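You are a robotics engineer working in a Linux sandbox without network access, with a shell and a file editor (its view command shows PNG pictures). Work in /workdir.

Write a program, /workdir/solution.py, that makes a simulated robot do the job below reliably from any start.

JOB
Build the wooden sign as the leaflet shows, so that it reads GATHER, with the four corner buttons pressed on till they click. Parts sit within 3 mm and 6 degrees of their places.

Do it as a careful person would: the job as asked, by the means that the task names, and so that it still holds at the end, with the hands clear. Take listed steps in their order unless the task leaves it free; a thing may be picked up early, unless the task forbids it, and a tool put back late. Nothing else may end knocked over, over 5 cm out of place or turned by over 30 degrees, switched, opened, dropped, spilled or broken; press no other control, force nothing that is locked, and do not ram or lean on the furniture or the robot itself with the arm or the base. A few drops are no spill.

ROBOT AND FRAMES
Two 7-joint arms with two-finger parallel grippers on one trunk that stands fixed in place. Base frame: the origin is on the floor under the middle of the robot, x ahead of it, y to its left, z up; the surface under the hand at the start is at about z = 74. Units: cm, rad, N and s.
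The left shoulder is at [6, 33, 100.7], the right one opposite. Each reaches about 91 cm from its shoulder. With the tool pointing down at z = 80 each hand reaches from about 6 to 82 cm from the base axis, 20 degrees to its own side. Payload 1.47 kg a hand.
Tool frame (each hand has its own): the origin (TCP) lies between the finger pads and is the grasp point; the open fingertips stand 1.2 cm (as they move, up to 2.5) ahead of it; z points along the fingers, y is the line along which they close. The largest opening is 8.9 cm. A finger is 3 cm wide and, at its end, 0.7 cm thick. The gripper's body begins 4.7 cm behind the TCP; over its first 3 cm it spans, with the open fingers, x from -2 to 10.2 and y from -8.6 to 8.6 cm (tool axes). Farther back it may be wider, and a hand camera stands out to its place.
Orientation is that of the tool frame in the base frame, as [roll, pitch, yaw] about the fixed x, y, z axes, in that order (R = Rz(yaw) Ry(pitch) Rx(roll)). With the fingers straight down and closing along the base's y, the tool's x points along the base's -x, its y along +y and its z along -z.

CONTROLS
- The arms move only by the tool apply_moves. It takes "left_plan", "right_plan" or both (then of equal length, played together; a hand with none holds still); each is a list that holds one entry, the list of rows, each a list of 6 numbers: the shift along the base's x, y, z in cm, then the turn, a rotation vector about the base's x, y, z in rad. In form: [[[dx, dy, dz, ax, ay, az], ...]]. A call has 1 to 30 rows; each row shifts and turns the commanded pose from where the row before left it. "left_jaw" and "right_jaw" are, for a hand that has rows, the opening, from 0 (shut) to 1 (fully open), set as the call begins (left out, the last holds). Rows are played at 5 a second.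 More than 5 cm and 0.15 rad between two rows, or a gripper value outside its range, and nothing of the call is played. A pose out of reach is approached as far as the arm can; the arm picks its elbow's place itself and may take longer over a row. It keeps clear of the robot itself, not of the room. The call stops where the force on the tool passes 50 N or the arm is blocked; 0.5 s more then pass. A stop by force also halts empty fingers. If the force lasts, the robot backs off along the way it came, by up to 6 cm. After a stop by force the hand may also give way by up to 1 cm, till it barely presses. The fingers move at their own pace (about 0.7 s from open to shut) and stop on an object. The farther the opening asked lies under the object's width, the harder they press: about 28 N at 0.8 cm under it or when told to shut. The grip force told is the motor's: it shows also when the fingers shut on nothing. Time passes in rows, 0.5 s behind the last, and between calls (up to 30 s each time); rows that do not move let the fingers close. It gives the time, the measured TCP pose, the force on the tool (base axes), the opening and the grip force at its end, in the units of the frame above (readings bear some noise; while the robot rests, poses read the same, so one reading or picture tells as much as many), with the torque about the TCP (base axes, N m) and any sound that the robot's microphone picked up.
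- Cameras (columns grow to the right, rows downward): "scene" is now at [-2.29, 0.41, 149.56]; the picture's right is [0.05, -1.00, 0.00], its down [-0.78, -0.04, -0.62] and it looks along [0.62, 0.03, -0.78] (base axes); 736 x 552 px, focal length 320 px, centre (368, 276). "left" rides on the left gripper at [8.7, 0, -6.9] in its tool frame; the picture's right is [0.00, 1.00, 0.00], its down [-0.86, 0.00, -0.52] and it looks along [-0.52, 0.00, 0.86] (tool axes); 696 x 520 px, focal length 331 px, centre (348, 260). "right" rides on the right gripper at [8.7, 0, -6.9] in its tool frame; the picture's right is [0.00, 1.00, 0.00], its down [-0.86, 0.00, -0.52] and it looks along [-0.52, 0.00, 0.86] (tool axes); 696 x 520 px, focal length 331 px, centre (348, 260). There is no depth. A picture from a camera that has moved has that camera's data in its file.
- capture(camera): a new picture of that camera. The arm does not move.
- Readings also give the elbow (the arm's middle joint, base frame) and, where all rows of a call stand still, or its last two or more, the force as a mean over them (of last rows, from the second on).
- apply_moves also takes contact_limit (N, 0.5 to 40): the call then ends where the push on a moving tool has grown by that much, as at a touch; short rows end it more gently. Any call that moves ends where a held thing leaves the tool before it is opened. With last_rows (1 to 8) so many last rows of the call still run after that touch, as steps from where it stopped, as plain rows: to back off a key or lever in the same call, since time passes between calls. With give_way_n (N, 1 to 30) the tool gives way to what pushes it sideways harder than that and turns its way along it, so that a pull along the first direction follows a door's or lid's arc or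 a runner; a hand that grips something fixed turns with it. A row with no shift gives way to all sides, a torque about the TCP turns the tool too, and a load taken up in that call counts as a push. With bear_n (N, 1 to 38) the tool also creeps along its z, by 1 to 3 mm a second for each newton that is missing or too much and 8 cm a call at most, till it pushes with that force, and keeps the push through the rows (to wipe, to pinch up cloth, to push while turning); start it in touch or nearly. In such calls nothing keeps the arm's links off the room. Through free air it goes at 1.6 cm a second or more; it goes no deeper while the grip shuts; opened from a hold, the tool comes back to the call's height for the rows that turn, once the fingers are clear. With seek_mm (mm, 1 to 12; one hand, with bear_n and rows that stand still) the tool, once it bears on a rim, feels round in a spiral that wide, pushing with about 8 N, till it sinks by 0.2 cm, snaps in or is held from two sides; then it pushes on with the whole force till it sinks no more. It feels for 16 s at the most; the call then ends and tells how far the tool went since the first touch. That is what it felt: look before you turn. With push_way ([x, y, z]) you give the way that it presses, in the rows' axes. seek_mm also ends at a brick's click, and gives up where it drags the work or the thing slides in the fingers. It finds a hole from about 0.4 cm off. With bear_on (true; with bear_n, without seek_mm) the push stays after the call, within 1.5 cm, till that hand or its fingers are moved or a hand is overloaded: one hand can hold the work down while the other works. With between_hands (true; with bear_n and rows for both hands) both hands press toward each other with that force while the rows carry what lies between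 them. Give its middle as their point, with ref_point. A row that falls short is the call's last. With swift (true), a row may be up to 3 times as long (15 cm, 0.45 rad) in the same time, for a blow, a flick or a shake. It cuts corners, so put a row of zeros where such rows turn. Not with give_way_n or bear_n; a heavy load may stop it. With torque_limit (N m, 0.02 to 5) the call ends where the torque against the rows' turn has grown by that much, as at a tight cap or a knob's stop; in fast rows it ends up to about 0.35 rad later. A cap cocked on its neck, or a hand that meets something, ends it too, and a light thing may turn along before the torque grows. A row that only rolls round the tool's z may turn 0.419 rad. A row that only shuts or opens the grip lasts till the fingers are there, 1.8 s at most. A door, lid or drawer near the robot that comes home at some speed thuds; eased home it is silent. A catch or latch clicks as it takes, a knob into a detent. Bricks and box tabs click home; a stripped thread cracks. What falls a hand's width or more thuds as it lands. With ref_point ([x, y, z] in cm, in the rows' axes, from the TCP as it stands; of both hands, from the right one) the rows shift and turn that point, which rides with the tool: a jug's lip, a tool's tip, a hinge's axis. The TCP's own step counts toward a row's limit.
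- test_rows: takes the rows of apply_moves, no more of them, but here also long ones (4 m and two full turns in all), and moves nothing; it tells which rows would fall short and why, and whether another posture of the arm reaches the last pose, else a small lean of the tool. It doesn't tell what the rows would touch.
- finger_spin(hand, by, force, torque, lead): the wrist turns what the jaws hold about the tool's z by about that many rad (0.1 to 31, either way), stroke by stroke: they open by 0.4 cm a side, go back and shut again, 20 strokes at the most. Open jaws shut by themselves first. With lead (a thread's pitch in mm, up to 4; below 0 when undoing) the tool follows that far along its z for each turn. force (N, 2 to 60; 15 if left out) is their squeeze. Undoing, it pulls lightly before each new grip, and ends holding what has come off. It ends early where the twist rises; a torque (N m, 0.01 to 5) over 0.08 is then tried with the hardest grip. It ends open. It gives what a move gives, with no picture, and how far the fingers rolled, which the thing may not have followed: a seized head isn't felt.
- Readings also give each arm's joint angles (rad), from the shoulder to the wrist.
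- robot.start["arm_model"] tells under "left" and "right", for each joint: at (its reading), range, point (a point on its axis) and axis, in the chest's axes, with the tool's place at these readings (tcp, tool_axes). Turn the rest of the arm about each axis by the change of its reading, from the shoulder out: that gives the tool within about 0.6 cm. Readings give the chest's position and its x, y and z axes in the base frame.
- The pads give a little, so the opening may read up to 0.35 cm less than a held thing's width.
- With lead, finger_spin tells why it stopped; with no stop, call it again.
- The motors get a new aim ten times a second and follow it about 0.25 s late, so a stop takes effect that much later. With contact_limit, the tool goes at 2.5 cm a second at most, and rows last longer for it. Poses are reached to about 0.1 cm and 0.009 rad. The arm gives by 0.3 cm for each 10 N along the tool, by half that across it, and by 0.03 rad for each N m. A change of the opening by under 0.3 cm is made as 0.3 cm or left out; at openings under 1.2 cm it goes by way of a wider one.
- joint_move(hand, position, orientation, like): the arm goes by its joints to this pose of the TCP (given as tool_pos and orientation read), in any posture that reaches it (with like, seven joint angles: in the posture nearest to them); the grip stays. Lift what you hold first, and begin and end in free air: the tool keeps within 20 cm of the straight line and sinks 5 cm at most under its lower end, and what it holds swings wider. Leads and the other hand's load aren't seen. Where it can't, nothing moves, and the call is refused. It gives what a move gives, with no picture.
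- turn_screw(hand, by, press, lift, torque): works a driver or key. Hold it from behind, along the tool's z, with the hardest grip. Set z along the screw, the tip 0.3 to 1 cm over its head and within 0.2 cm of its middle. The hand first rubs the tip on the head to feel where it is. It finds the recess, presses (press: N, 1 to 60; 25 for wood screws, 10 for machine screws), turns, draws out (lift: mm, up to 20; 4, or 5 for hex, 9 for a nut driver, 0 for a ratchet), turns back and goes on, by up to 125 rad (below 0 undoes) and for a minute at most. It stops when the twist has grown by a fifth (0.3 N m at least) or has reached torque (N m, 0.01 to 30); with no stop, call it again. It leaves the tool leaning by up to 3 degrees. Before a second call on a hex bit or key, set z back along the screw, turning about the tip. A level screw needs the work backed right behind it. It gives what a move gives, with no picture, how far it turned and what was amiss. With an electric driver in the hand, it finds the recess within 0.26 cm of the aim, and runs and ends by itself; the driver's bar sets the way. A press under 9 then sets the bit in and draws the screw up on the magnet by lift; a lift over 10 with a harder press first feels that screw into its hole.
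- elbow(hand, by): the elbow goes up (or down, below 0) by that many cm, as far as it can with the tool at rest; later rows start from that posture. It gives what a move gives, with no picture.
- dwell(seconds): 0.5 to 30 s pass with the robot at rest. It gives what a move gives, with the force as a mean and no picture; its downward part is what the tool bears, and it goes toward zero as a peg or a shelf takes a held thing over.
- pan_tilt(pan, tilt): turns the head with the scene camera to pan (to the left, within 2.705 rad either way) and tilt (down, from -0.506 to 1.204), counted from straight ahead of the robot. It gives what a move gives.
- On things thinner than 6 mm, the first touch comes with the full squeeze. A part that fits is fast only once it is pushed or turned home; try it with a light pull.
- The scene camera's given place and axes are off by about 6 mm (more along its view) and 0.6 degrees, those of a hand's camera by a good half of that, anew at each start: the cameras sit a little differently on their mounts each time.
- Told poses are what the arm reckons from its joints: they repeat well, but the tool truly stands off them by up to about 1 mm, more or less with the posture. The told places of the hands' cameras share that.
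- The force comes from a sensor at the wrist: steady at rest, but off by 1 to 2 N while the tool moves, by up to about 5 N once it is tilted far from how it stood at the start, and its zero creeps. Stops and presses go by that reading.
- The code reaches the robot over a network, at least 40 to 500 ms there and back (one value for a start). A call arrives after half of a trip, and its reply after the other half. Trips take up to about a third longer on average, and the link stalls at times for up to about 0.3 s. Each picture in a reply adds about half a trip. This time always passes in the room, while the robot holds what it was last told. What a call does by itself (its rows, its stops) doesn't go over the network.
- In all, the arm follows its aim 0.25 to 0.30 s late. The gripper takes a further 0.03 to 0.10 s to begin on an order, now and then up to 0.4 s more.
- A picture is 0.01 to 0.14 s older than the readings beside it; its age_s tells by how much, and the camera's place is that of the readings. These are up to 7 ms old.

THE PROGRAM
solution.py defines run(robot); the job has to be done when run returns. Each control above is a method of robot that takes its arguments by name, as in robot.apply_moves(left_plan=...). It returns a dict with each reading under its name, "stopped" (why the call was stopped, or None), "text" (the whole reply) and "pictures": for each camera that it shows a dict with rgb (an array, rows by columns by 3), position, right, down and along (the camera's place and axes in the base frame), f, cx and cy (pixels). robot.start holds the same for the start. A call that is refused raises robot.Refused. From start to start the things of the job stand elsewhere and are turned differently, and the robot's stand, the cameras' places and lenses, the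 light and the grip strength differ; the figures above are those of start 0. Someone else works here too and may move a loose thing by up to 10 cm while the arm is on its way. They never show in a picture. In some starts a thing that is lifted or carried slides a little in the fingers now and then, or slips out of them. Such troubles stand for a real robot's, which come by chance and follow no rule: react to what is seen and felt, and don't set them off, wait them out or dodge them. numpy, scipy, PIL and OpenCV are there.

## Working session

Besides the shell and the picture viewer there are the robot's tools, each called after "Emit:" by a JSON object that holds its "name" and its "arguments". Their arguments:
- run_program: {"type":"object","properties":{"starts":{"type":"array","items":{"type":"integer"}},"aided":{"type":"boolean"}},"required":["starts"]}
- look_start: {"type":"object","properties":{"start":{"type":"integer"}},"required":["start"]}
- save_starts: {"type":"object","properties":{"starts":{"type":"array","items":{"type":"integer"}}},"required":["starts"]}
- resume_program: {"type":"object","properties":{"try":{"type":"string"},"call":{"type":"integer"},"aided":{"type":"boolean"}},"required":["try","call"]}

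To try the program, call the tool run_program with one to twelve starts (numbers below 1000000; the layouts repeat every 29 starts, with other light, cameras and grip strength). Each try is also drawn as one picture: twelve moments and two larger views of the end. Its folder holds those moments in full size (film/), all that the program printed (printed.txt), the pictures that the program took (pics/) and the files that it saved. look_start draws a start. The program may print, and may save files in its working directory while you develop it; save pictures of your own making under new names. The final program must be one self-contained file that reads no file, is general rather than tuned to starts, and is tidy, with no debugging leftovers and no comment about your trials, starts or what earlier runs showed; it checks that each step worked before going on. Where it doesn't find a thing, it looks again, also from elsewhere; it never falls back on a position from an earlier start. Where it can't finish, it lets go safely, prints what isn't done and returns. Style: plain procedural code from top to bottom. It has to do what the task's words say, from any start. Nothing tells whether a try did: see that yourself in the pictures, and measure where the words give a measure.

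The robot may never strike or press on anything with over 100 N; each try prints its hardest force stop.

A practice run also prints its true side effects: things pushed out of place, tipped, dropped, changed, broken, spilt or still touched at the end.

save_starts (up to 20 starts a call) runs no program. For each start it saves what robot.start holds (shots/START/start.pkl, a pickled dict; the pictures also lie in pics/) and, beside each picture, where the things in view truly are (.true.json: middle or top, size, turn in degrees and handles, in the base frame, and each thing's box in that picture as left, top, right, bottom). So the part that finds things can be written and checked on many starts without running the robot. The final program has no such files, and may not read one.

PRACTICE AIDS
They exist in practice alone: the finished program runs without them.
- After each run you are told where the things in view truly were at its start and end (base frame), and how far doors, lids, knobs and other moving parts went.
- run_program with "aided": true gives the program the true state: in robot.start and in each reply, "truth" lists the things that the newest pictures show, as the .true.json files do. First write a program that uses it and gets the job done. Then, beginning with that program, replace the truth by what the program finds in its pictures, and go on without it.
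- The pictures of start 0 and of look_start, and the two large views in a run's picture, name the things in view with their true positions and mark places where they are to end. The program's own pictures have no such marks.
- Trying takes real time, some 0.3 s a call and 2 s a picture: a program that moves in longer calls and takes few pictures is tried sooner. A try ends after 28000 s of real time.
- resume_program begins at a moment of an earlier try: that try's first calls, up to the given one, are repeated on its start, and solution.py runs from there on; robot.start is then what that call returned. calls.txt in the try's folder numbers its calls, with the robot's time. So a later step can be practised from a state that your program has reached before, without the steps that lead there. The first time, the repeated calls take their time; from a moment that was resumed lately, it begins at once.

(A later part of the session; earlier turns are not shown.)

```bash
cd /workdir; cat src/6_plan.py src/7_work.py; cat dev/debug.py dev/mk.sh dev/off.py
```

```text
# ---------------------------------------------------------------- planning grips and places

CARRY = 6.2    # height of a carried part's underside over the table


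def make_slots():
    """The leaflet's steps: a kind of part, its place on the backer, the top of what it goes onto."""
    slots = [('white slat', flat(0, 0, 0.8), 1.75),
             ('teal slat', flat(0, 5, 0.8, np.pi), 4.4), ('teal slat', flat(0, -5, 0.8), 4.4)]
    slots += [('long rail', flat(0, y, 1.8), 4.4) for y in (6.5, -6.5)]
    slots += [('short rail', flat(x, 0, 1.8, np.pi / 2), 4.4) for x in (-15, 15)]
    slots += [('button', flat(x, y, 3.4), 4.4) for x, y in POSTS]
    slots += [(letter, flat(4.6 * i - 11.5, 0, 1.8), 2.52) for i, letter in enumerate('GATHER')]
    return [dict(kind=kind, place=place, entry=top - place[2, 3]) for kind, place, top in slots]


def is_long(kind):
    return SHAPES[kind]['half'][0] > 10


def ways_round(kind):
    """The turns of a part that leave it fitting its place."""
    if kind == 'button':
        return np.linspace(0, 2 * np.pi, 16, endpoint=False)
    return [0, np.pi] if 'rail' in kind else [0]


def grip_pose(kind, offset, heading, tilt):
    """The tool in the part's frame, with the fingertips just clear of the part's underside."""
    tip = fingertip(2 * SHAPES[kind]['half'][1])
    ahead = 1.5 * (np.cos(tilt) - 1 + min(tilt / 0.8, 1)) - tip * np.sin(tilt)
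    height = (0.4 if 'slat' in kind else 0.5) + 1.5 * np.sin(tilt) + tip * np.cos(tilt)
    return flat(offset, 0, 0, heading) @ pointing((ahead, 0, height), 0, tilt)


def hand_points(opening):
    """Points all over the gripper and its camera."""
    clouds = []
    for low, high in [*hand_boxes(opening), box(3.3, 2.2, -11, -5.5, 7.2)]:
        counts = np.clip((high - np.array(low)) / 0.5 + 1, 2, (7, 3, 4)).astype(int)
        clouds.append(lattice(*[np.linspace(*ends) for ends in zip(low, high, counts)]))
    return np.vstack(clouds)


def gap(points, but):
    """The least room between these points, coming straight down, and the parts other than `but`."""
    least = 9.0
    points = points[points[:, 2] < pose(now['table'])[2, 3] + 6]
    for part in parts:
        if part is not but and part['state'] in ('loose', 'placed') and len(points):
            local, boxes = apply(inv(pose(part)), points)[:, None], SHAPES[part['kind']]['boxes']
            beside = np.maximum(boxes[:, 0] - local, local - boxes[:, 1])[..., :2].max(2)
            least = min(least, np.maximum(beside, 3 * (local[..., 2] - boxes[:, 1, 2])).min())
    return least


def at_cells(grid, places):
    index = np.rint((places[..., :2] - CORNER) / CELL).astype(int).clip(0, np.array(grid.shape) - 1)
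    return grid[index[..., 0], index[..., 1]]


def body_points(kind, step=1.2):
    half = SHAPES[kind]['half'] * (0.8 if kind == 'button' else 1)
    return lattice(*[np.linspace(-h, h, int(2 * h / step) + 2) for h in half], [0])


def overhang(points):
    """How far these points reach over things that stand on the table or beyond its back and sides."""
    beyond = points[points[:, 0] > 48]
    return at_cells(distance_to(now['off limits'] == 0), beyond).max(initial=0)


def grips(part, hands):
    """The ways in which these hands can take the part as it lies, the best first. A grip is
    askew if the closing fingers have to swing the part round; such a one only serves to fetch it."""
    kind, T, found = part['kind'], pose(part), []
    half = SHAPES[kind]['half']
    offsets = np.arange(-10, 10.1, 1.0) if is_long(kind) else (-4, -2, 0, 2, 4) if 'rail' in kind else (0,)
    tilts = (0, 0.3) if is_long(kind) else (0, 0.25, 0.5, 0.7, 0.9)
    skews = (0,) if is_long(kind) else ways_round(kind) if kind == 'button' else np.arange(-4, 5) * 0.26
    for offset, heading, tilt, skew in lattice(offsets, (0,) if kind == 'button' else (0, np.pi), tilts, skews):
        held = T @ flat(offset, 0, 0, skew) @ flat(-offset, 0)
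        hold = grip_pose(kind, offset, heading, tilt)
        askew, width = bool(skew) and kind != 'button', 2 * half[1]
        if askew and kind in OUTLINES:
            width = 2 * half @ (abs(np.sin(skew)), np.cos(skew))
        elif askew:
            width = width / np.cos(skew) + 2.3 * abs(np.tan(skew))
        cost = 2 * tilt + abs(offset) * (0.1 if is_long(kind) else 0.15) + askew * (2 + abs(skew))
        for hand in hands:
            effort = max(strain(hand, held @ hold), strain(hand, raised(held @ hold, CARRY)))
            if effort < np.inf:
                found.append(dict(part=part, hand=hand, held=inv(T) @ held, hold=hold, askew=askew,
                                  width=width, cost=cost + effort))
    return sorted(found, key=lambda grip: grip['cost'])


def crowding(grip):
    """The cost of the neighbours being close to the fingers; sets how wide these open."""
    if 'crowding' not in grip:
        part = grip['part']
        held = pose(part) @ grip['held']
        points = apply(held @ grip['hold'], hand_points(min(grip['width'] + 0.6, WIDEST)))
        room = gap(points, part)
        grip['opening'] = min(grip['width'] + 0.6 + np.clip(room, 0, 0.6), WIDEST)
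        grip['crowding'] = 5 * max(0, 0.5 - room) + 20 * max(0, 0.05 - room) + 0.3 * overhang(points)
        if grip['askew']:
            swung = apply(held, body_points(part['kind']))
            grip['crowding'] += 3 * max(0, 0.4 - gap(swung, part)) + 3 * overhang(swung)
    return grip['crowding']


def letting_go(grip, seat):
    """How far over its seat the part must be let go for the opening fingers to clear the sign."""
    points = apply(seat @ grip['hold'], hand_points(grip['width'] + 0.7))
    return next((drop for drop in (0, 0.3, 0.7, 1.0, 1.4) if gap(points + drop * UP, grip['part']) > 0.12), np.inf)


def plan_fitting(slot):
    """The best grip, with `seat` and `drop`, that takes a loose part straight to the slot."""
    backer, options = parts[0], []
    for part in parts:
        if part['kind'] == slot['kind'] and part['state'] == 'loose':
            for grip in grips(part, HANDS):
                for way in ways_round(slot['kind']):
                    place = slot['place'] @ flat(0, 0, 0, way)
                    effort = strain(grip['hand'], pose(backer) @ place @ grip['hold'])
                    if effort < np.inf and not grip['askew']:
                        options.append((grip['cost'] + effort + 0.3 * np.random.rand() * part['failures'], grip, place))
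    best, least = None, 12
    for cost, grip, place in sorted(options, key=lambda option: option[0]):
        if cost < least and cost + crowding(grip) < least:
            drop = letting_go(grip, pose(backer) @ place)
            if cost + crowding(grip) + 2 * drop < least:
                best, least = dict(grip, place=place, drop=drop), cost + crowding(grip) + 2 * drop
    return best


def free_spots(part, hands, keep_clear):
    """Places on the table with room for the part and the fingers, in easy reach of one of the hands."""
    kind = part['kind']
    room = distance_to(covered([part]) | now['off limits'] | keep_clear)
    spots = lattice(np.arange(38, 76, 1.0), np.arange(-70, 78, 1.0), np.arange(0, np.pi, np.pi / 24))
    far = np.min([norm(spots[:, :2] - shoulder(hand)[:2], axis=1) for hand in hands], 0)
    spots, far = (values[(far < 69) & (at_cells(room, spots) > 1.5)] for values in (spots, far))
    fingers = lattice((-1.5, 0, 1.5), np.array([-1, 1]) * (SHAPES[kind]['half'][1] + 0.9), [0])
    least = np.full(len(spots), 2.5)
    for x, y, _ in np.vstack([body_points(kind), fingers]):
        cos, sin = np.cos(spots[:, 2]), np.sin(spots[:, 2])
        least = np.minimum(least, at_cells(room, spots[:, :2] + np.c_[x * cos - y * sin, x * sin + y * cos]))
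    costs = 2 * (2.5 - least) + 0.03 * norm(spots[:, :2] - pose(part)[:2, 3], axis=1) + 0.1 * np.maximum(far - 62, 0)
    return spots[least > 1], costs[least > 1]


def plan_parking(part, hands, keep_clear):
    """The best grip, with `spot`, that takes the part to where one of these hands can take it up again."""
    spots, costs = free_spots(part, hands, keep_clear)
    order = np.argsort(costs + 0.3 * np.random.rand(len(costs)))[:3000:10]
    best, least = None, 30
    for grip in grips(part, HANDS):
        if len(order) == 0 or grip['cost'] + costs[order[0]] > least:
            break
        for i in order:
            cost = grip['cost'] + crowding(grip) + costs[i]
            if cost >= least:
                break
            for way in (0, np.pi):
                spot = on_table(*spots[i, :2], spots[i, 2] + way)
                effort = strain(grip['hand'], spot @ grip['hold']) + 0.1 * abs(wrap(angle_of(spot) - angle_of(pose(part))))
                if cost + effort < least:
                    best, least = dict(grip, spot=spot), cost + effort
    return best


def nearer_hand(T):
    return 'left' if T[1, 3] > 0 else 'right'


def swept(start, end):
    """The cells over which the backer slides from one spot to another."""
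    grid = np.zeros(CELLS.shape[:2], np.uint8)
    for s in np.linspace(0, 1, 12):
        paint(grid, footprint('backer', start + s * (end - start)))
    return grid


def in_the_way(site):
    start = spot_of(pose(parts[0]))
    path, end = distance_to(swept(start, site)), distance_to(swept(site, site))
    beside = distance_to(swept(start, start))
    blocking = []
    for part in parts[1:]:
        if part['state'] == 'loose':
            points = apply(pose(part), body_points(part['kind']))
            margin = min(1.0, at_cells(beside, points).min() - 0.3)
            if at_cells(path, points).min() <= max(margin, 0) or at_cells(end, points).min() < 1.8:
                blocking.append(part)
    return blocking


def choose_site(slots):
    """A spot for the backer at which the hands reach every slot, with little to clear away first."""
    start, options = spot_of(pose(parts[0])), []
    edge_room = distance_to(now['off limits'])
    unused = [part for part in parts if part['state'] == 'loose']
    hands = []
    for slot in slots:
        mine = sorted((part for part in unused if part['kind'] == slot['kind']), key=lambda part: -pose(part)[1, 3])
        hands.append(HANDS if slot['kind'] == 'long rail' or not mine else [nearer_hand(pose(mine[0]))])
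    for site in lattice(np.arange(46, 68, 1.0), np.arange(-14, 19, 2.0), np.radians([-100, -90, -80])):
        T = on_table(*site)
        if at_cells(edge_room, apply(T, body_points('backer', 4))).min() < 1.5:
            continue
        far = np.array([{hand: norm((T @ slot['place'])[:2, 3] - shoulder(hand)[:2]) for hand in HANDS} for slot in slots])
        if max(min(each.values()) for each in far) < 69:
            excess = [min(each[hand] for hand in mine) - 68.5 for each, mine in zip(far, hands)]
            cost = np.clip(np.array(excess) / 5, 0, 1).sum() + 0.01 * norm(site[:2] - start[:2]) + abs(site[2] + np.pi / 2)
            options.append((cost, site))
    best, least = None, np.inf
    for cost, site in sorted(options, key=lambda option: option[0]):
        if cost >= least:
            break
        cost += sum(1.5 if 'slat' in part['kind'] else 1 if is_long(part['kind']) else 0.6 for part in in_the_way(site))
        if cost < least:
            best, least = site, cost
    return best


# ---------------------------------------------------------------- taking, carrying and putting down

def within_reach(hand, T):
    back = np.r_[np.cos(bearing(hand, T)), np.sin(bearing(hand, T)), 0]
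    return next((frame(-d * back) @ T for d in range(10) if strain(hand, frame(-d * back) @ T) < 1), T)


def close_on(hand, part, hold, opening):
    """Looks at the part from afar and from close by, and shuts the fingers on it.
    Gives the tool's pose then, or None if the part or the way down to it was not as expected."""
    travel(hand, within_reach(hand, raised(pose(part) @ hold, 13)), WIDEST)
    if home_in([look(hand)], part, False) < 0.45:
        return None
    over = SHAPES[part['kind']]['boxes'][:, 1, 2].max() + 0.4
    if not travel(hand, raised(pose(part) @ hold, over), opening, 2.5):
        return None
    view = look(hand)
    fit([view], [part], [part], (6, 3, 1.5))
    lay(part, pose(part))
    if agreement([view], part, not is_long(part['kind'])) < 0.4:
        return None
    skew = frame((tool(hand) - pose(view))[:3, 3])
    travel(hand, skew @ raised(pose(part) @ hold, over))
    if not rise(hand, (skew @ pose(part) @ hold - tool(hand))[2, 3], 0.3, contact_limit=6):
        return None
    set_jaw(hand, 0)
    return inv(skew) @ tool(hand)


def pick_up(grip):
    hand, part = grip['hand'], grip['part']
    at = close_on(hand, part, grip['held'] @ grip['hold'], grip['opening'])
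    if at is None:
        return False
    width = reading(hand, 'grip_width')
    loosely = grip['askew'] and part['kind'] in OUTLINES
    if not (3.5 < width < 6.5 if loosely else abs(width - 2 * SHAPES[part['kind']]['half'][1]) < 0.4):
        set_jaw(hand, grip['opening'])
        return False
    x, _, z = (inv(at) @ pose(part) @ grip['held'] @ grip['hold'])[:3, 3]
    rehang(part, node(at, ARM, hand=hand), frame((x, 0, z)) @ inv(grip['hold']), GRIPPED)
    part['state'] = 'held'
    return rise(hand, CARRY) and holding(grip)


def holding(grip):
    return reading(grip['hand'], 'grip_width') > 1.2


def carry(grip, goal):
    """Carries the part at its height to over `goal`, turning it only near the robot's middle."""
    hand, start = grip['hand'], tool(grip['hand'])
    end = goal @ inv(grip['part']['home'])
    end[2, 3] += pose(now['table'])[2, 3] + CARRY - goal[2, 3]
    far = 56 + 15 * np.arccos(-start[2, 2].clip(-1, 1))
    wide = 25 if is_long(grip['part']['kind']) else 45
    stops = []
    for T, sideways in ((start, 99), (start, wide), (end, wide), (end, 99)):
        stop = T.copy()
        stop[:2, 3] = min(T[0, 3], far), np.clip(T[1, 3], -sideways, sideways)
        stops.append(stop)
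    for stop in stops:
        if norm(stop - tool(hand)) > 1 or norm(turn_of(stop @ inv(tool(hand)))) > 0.1:
            travel(hand, stop, pace=3.5)
        if not holding(grip):
            return False
    return travel(hand, end, pace=3.5) and holding(grip)


def put_down(grip, spot):
    """Sets the held part on the table; tells whether it got down to it."""
    hand, part = grip['hand'], grip['part']
    if not carry(grip, spot):
        return False
    height = (tool(hand) @ part['home'] - spot)[2, 3]
    if rise(hand, 0.4 - height, 0.4, contact_limit=5):
        rise(hand, -0.6, 0.1, contact_limit=4)
    if (tool(hand) @ part['home'] - spot)[2, 3] > 0.7:
        rise(hand, CARRY - (tool(hand) @ part['home'] - spot)[2, 3])
        return False
    let_go(grip)
    lay(part, spot)
    rise(hand, 12, 3)
    set_jaw(hand, WIDEST)
    if not search([look(hand)], part) if grip['askew'] else home_in([look(hand)], part, False) < 0.45:
        part['state'] = 'lost'
    return True


def let_go(grip):
    set_jaw(grip['hand'], reading(grip['hand'], 'grip_width') + 0.8)
< truncated lines 320-363 >
... min(options, key=lambda option: option[0])
    at = close_on(hand, backer, hold, 8.1) if cost < np.inf else None
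    if at is not None:
        if abs(reading(hand, 'grip_width') - 7.1) < 0.4:
            goal = on_table(*site) @ inv(pose(backer)) @ tool(hand)
            travel(hand, raised(goal, (tool(hand) - goal)[2, 3]), pace=0.5, contact_limit=15)
            lay(backer, tool(hand) @ inv(at) @ pose(backer))
        set_jaw(hand, 8.1)
    rest(hand)


def prepare_site(slots):
    """Clears a place that both hands reach and draws the backer there; tells whether it lies well."""
    backer, site = parts[0], None
    for _ in range(25):
        if backer['state'] == 'lost':
            return False
        if np.sin(angle_of(pose(backer))) > 0:
            lay(backer, pose(backer) @ flat(0, 0, 0, np.pi))
        site = choose_site(slots) if site is None else site
        start = spot_of(pose(backer))
        if site is None or norm((start - site) * (1, 1, 15)) < 1.5:
            now['keep clear'] = np.uint8(distance_to(swept(start, start)) < 1.2)
            return site is not None
        now['keep clear'] = np.uint8((distance_to(swept(start, site)) < 0.5) | (distance_to(swept(site, site)) < 1.2))
        blocking = sorted(in_the_way(site), key=lambda part: -SHAPES[part['kind']]['half'][0])
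        if blocking:
            if not any(park(part, HANDS if is_long(part['kind']) else [nearer_hand(pose(part))]) for part in blocking):
                return False
        else:
            draw_backer(site)
            take_stock(tour(OVERVIEW))
    return False


# ---------------------------------------------------------------- fitting a part to the sign

def seat_of(grip):
    """Where the part is to sit; the letters go by the white slat's pegs."""
    if grip['part']['kind'] in OUTLINES:
        return pose(parts[1]) @ inv(parts[1]['home']) @ grip['place']
    return pose(parts[0]) @ grip['place']


def watch(grip):
    """Sets the free hand's camera over its end of a long part's place."""
    hand = OTHER[grip['hand']]
    side = np.array([0, SIDE[hand], 0])
    target = max(apply(seat_of(grip), [(-14, 0, 2), (14, 0, 2)]), key=lambda point: point @ side)
    eye = target + 16 * side + (8, 0, 23)
    along = (target - eye) / norm(target - eye)
    right = np.cross((-1, 0, 0), along)
    C = frame(eye)
    C[:3, :3] = np.c_[right / norm(right), np.cross(along, right / norm(right)), along]
    travel(hand, C @ inv(MOUNT))


def study(grip):
    """Fits the part and the sign to new pictures; tells whether both are borne out."""
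    part, backer = grip['part'], parts[0]
    views = [look(grip['hand'])] + ([look(OTHER[grip['hand']])] if is_long(part['kind']) else [])
    sign = [other for other in parts if other is backer or other['state'] == 'placed' and other is not part]
    fit(views, sign + [part], sign + [part] + views, (6, 4, 2.5, 1.5, 1.5))
    lay(backer, pose(backer))
    return agreement(views, part) > 0.4


def misfit(part, goal):
    """How far the part's corners are from where `goal` has them."""
    if part['kind'] == 'button':
        return norm((pose(part) - goal)[:3, 3])
    corners = np.c_[oblong(*SHAPES[part['kind']]['half']), np.zeros(4)]
    return norm(apply(pose(part), corners) - apply(goal, corners), axis=1).max()


def correction(hand, part, goal):
    """The row, in whole steps of the arm, that brings the held part nearest to `goal`."""
    start, T = Rotation.from_matrix(tool(hand)[:3, :3]), pose(part)
    wanted = turn_of(goal @ inv(T)) * (1, 1, part['kind'] != 'button')
    steps = wrap((Rotation.from_rotvec(wanted) * start).as_euler('xyz') - start.as_euler('xyz')) / TURN_STEP
    steps = np.rint(steps) * (abs(steps) > 0.6)
    turn = Rotation.from_euler('xyz', start.as_euler('xyz') + steps * TURN_STEP) * start.inv()
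    tcp = pose(part['parent'])[:3, 3]
    steps = (goal[:3, 3] - tcp - turn.apply(T[:3, 3] - tcp)) / STEP
    return np.r_[np.rint(steps) * (abs(steps) > 0.55) * STEP, turn.as_rotvec()]


def line_up(grip, height):
    """Brings the part, as last studied, to `height` over its seat, and looks and corrects till it is there."""
    hand, part = grip['hand'], grip['part']
    for _ in range(4):
        row = correction(hand, part, raised(seat_of(grip), height))
        if norm(row) < 1e-6:
            break
        count = int(max(norm(row[:3]), 20 * norm(row[3:]))) + 1
        play(hand, [row / count] * count)
        if not holding(grip) or not study(grip):
            return False
    return True


def height_of(grip):
    return (pose(grip['part']) - seat_of(grip))[2, 3]


def sink(grip, entry):
    """Lowers the lined-up part onto its pins, in two stages; tells whether it went all the way."""
    hand, part = grip['hand'], grip['part']
    for height in (entry - 0.5, grip['drop'] - 0.1):
        depth = height_of(grip) - height
        if depth < 1.3 or rise(hand, 0.5 - depth, 0.25, contact_limit=8):
            rise(hand, -depth if depth < 1.3 else -0.5, 0.1, contact_limit=8)
        if not holding(grip) or not study(grip) or misfit(part, raised(seat_of(grip), max(height, 0))) > 0.25:
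            return part['kind'] == 'button' and height < 0
    return True


def put_on(grip, slot):
    hand, part, backer = grip['hand'], grip['part'], parts[0]
    if not carry(grip, seat_of(grip)):
        return False
    if is_long(part['kind']):
        watch(grip)
    for _ in range(3):
        over = max(slot['entry'] + 0.3, 1.9 if part['kind'] in OUTLINES else 0)
        if not study(grip) or not line_up(grip, over + 0.5) or not line_up(grip, over):
            return False
        if sink(grip, slot['entry']):
            break
        rise(hand, over + 0.5 - height_of(grip), 0.3)
    else:
        return False
    if part['kind'] == 'button':
        rise(hand, -1.3, 0.1, contact_limit=35)
    let_go(grip)
    rehang(part, backer, grip['place'], (0.05, 0.05, 0.4, 0.05, 0.05, 0.02))
    part['state'] = 'placed'
    rise(hand, 7, 1)
    set_jaw(hand, WIDEST)
    study(grip)
    rehang(part, backer, grip['place'], SEATED)
    return True


def fill(slot):
    """Puts a part of the right kind in this slot; tells whether it did."""
    for _ in range(10):
        if any(part['state'] == 'lost' for part in parts):
            take_stock(tour(OVERVIEW))
        grip = plan_fitting(slot)
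        if grip is None:
            loose = [part for part in parts if part['kind'] == slot['kind'] and part['state'] == 'loose']
            if not any(park(part, [nearer_hand(pose(parts[0]) @ slot['place'])]) for part in loose):
                return False
        elif pick_up(grip) and put_on(grip, slot):
            rest(OTHER[grip['hand']]) if is_long(slot['kind']) else None
            rest(grip['hand'])
            return True
        else:
            tidy_up(grip)
    return False


def run(robot):
    now.clear()
    now.update(robot=robot, reading=robot.start, table=node(flat(0, 0, 74), (1e-4, 1e-4, 1, 0.001, 0.001, 1e-6)))
    slots = make_slots()
    parts[:] = [node(np.eye(4), LYING, kind=kind, state='lost', failures=0)
                for kind in ['backer'] + [slot['kind'] for slot in slots]]
    for hand in HANDS:
        rest(hand)
    survey()
    if not prepare_site(slots):
        print('The backer could not be brought within reach.')
        return
    for slot in slots:
        if not fill(slot):
            print('Not done:', slot['kind'])
            return


# ================= development only
import pickle, time, traceback, copy
np.set_printoptions(precision=3, suppress=True, linewidth=200)
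DBG = dict(n=0, log=[], truth=None, views=[], calls=0)
NAMES={'sign backer':'backer','white slat':'white slat','teal slat':'teal slat','long frame rail':'long rail','short frame rail':'short rail','gold corner button':'button','red letter':'G','orange letter':'A','yellow letter':'T','green letter':'H','blue letter':'E','purple letter':'R'}
OUT = open('dbg.txt', 'w')
def say(*a):
    print('%5.0f #%d' % (now['reading']['t'], DBG['calls']), *a, file=OUT, flush=True)
def brief(*a):
    say(*a); DBG.setdefault('brief', []).append(' '.join(str(x) for x in a))
def hook(name, after=None, before=None):
    f = globals()[name]
    def g(*a, **k):
        if before: before(*a, **k)
        r = f(*a, **k)
        if after: after(r, *a, **k)
        return r
    globals()[name] = g
def a_view(v, hand, picture, opening):
    v['id'] = DBG['n']; DBG['n'] += 1; v['rgb'] = picture['rgb']
    cv2.imwrite('v%03d.png' % v['id'], picture['rgb'][..., ::-1])
    DBG['log'].append(dict(h=hand, pic={k: x for k, x in picture.items() if k != 'rgb'}, r={k: x for k, x in now['reading'].items() if k not in ('pictures', 'text', 'arm_model')}))
    DBG['views'] = DBG['views'][-1:] + [v]
hook('make_view', a_view)
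def light(n, memo):
    if n is None: return None
    if id(n) not in memo:
        memo[id(n)] = {k: copy.deepcopy(x) for k, x in n.items() if k not in ('parent', 'slopes', 'grain', 'tint', 'rgb')}
        memo[id(n)]['parent'] = light(n['parent'], memo)
    return memo[id(n)]
def state():
    memo = {}
    return dict(parts=[light(p, memo) for p in parts], table=light(now['table'], memo), mounts={h: light(m, memo) for h, m in now['mounts'].items()}, tint=now.get('table tint'))
def a_look(v, hand): DBG['log'][-1]['state'] = state()
hook('look', a_look)
def a_play(r, hand, rows, opening=None, **o):
    R = now['reading']
    if not r or 'contact_limit' in o:
        say('  play', hand, len(rows), np.sum(rows, 0) if len(rows) else '', o, 'z', R[hand + '_tool_pos'][2], 'F', R[hand + '_wrist_force'], 'T', R[hand + '_torque'], 'w', R[hand + '_grip_width'], R['stopped'])
hook('play', a_play)
def a_travel(r, hand, goal, *a, **k):
    if not r: brief('  TRAVEL SHORT', hand, goal[:3, 3], (tool(hand) - goal)[:3, 3], turn_of(tool(hand) @ inv(goal)), reading(hand, 'joint angles'), now['reading']['stopped'])
hook('travel', a_travel)
hook('home_in', lambda r, views, part, any_: say('  home_in', part['kind'], 'v', [v['id'] for v in views], '%.2f' % r, spot_of(pose(part))) if len(views) == 1 or r < .55 else None)
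hook('search', lambda r, views, part: say('  search', part['kind'], r, spot_of(pose(part))) if now.get('off limits') is not None or not r else None)
def b_pick(g):
    say('PICK', g['part']['kind'], g['hand'], spot_of(pose(g['part'])), 'hold', g['hold'][:3, 3], 'tilt %.2f' % np.arccos(-g['hold'][2, 2].clip(-1, 1)), 'askew', g['askew'], 'cost %.1f %.1f' % (g['cost'], g['crowding']), 'open %.1f' % g['opening'], 'spot' in g and spot_of(g['spot']), g.get('drop'))
hook('pick_up', lambda r, g: (say if r else brief)('  picked' if r else 'PICK FAILED', g['part']['kind'], reading(g['hand'], 'grip_width'), reading(g['hand'], 'joint angles')), b_pick)
hook('put_down', lambda r, g, s: (say if r else brief)('  put_down', g['part']['kind'], r))
hook('tidy_up', None, lambda g: brief('TIDY', g['part']['kind'], g['part']['state']))
hook('choose_site', lambda r, s: say('SITE', r, spot_of(pose(parts[0])), [p['kind'] for p in in_the_way(r)] if r is not None else ''))
hook('draw_backer', lambda r, s: say('DRAWN', spot_of(pose(parts[0]))))
hook('survey', lambda r: say('SURVEY', pose(now['table'])[2], [m['shift'] for m in now['mounts'].values()], [p['kind'] for p in parts if p['state'] == 'lost']))
def a_study(r, g):
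    p = g['part']; views = DBG['views'][-2:] if is_long(p['kind']) else DBG['views'][-1:]
    e = inv(seat_of(g)) @ pose(p)
    say('  study', r, 'v', [v['id'] for v in views], 'err', e[:3, 3], np.degrees(turn_of(e)).round(2), 'inhand', p['shift'][:3], np.degrees(p['shift'][3:]).round(2), 'agree %.2f %.2f' % (agreement(views, p), agreement(views, parts[0])), 'sign', spot_of(pose(parts[0])) * (1, 1, 57.296))
hook('study', a_study)
hook('sink', lambda r, g, e: None if r else brief('  SINK FAILED', g['part']['kind']))
hook('put_on', lambda r, g, s: (say if r else brief)('  put_on', g['part']['kind'], r))
_run = run
def run(robot):
    for name in ('apply_moves', 'capture', 'joint_move', 'dwell'):
        def counted(*a, _f=getattr(robot, name), **k):
            DBG['calls'] += 1
            r = _f(*a, **k)
            for line in r.get('text', '').splitlines():
                if any(w in line.lower() for w in ('sound', 'click', 'thud', 'heard')): say('  SOUND', line, [k for k in r if 'sound' in k])
            return r
        setattr(robot, name, counted)
    t0 = time.process_time()
    try:
        _run(robot)
    except Exception:
        print(traceback.format_exc()[-900:])
    pickle.dump(DBG['log'], open('log.pkl', 'wb'))
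    print('\n'.join(x[:110] for x in DBG.get('brief', [])[:10]))
    print('placed', sum(p['state'] == 'placed' for p in parts), 'pics', DBG['n'], 'cpu %.0f' % (time.process_time() - t0))
cd /workdir; cat src/[1-7]_*.py > solution.py; [ "$1" = final ] || cat dev/debug.py >> solution.py; python -m py_compile solution.py && wc -l solution.py
import sys,pickle,glob,json,time,os
sys.path.insert(0,'dev')
from layouts import things
for f in sorted(glob.glob('src/[1-7]_*.py')): exec(compile(open(f).read(),f,'exec'))
np.set_printoptions(precision=3,suppress=True,linewidth=170)
def load(run):
    L=pickle.load(open(f'runs/{run}/log.pkl','rb'))
    now['mounts']={h:node(MOUNT,(.5,.5,.5,.01,.01,.01)) for h in HANDS}
    now['table']=node(flat(0,0,74),(1e-4,1e-4,1,.001,.001,1e-6))
    V=[]
    for l in L:
        v=make_view(l['h'],l['pic'],l['r'][l['h']+'_grip_width']);v['rgb']=l['pic']['rgb'];V.append(v)
    return L,V
def draw(v,ps,s=1.5):
    im=cv2.resize(v['rgb'][...,::-1],None,fx=s,fy=s,interpolation=cv2.INTER_CUBIC)
    for p in ps:
        P,off,w,_=measure(v,p,2)
        for u,o,k in zip(project(v,P),off,w): cv2.circle(im,(int((u[0]*s-.5)*16),int((u[1]*s-.5)*16)),12,(255,0,255) if k>.1 and abs(o)<1 else (255,255,0),-1,cv2.LINE_AA,4)
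    return im
RUNS=sorted(os.path.basename(r) for r in glob.glob('runs/01[01]_*'))
NAMES={'sign backer':'backer','white slat':'white slat','teal slat':'teal slat','long frame rail':'long rail','short frame rail':'short rail','gold corner button':'button','red letter':'G','orange letter':'A','yellow letter':'T','green letter':'H','blue letter':'E','purple letter':'R'}
def newparts():
    parts.clear()
    for k in ['backer','white slat']+['teal slat','long rail','short rail']*2+['button']*4+list('GATHER'): parts.append(node(np.eye(4),LYING,kind=k,state='lost'))
def check(s):
    out=[]
    T=things(s%29)
    for p in parts:
        if p['state']=='lost': out.append(p['kind']+' LOST');continue
        x=spot_of(pose(p));c=[t for t in T if NAMES[t['name']]==p['kind']]
        t=min(c,key=lambda t:norm(x[:2]-t['centre'][:2]));d=norm(x[:2]-t['centre'][:2])
        a=wrap(x[2]-np.radians(t['yaw'])-(np.pi/2 if p['kind']=='short rail' else 0))
        if p['kind'] in('backer','long rail','short rail'): a=wrap(2*a)/2
        if p['kind']=='button': a=0
        if d>.15 or abs(a)>.03: out.append(f"{p['kind']} {x[:2].round(1)} d{d:.2f} a{np.degrees(a):.0f}")
    return out
```

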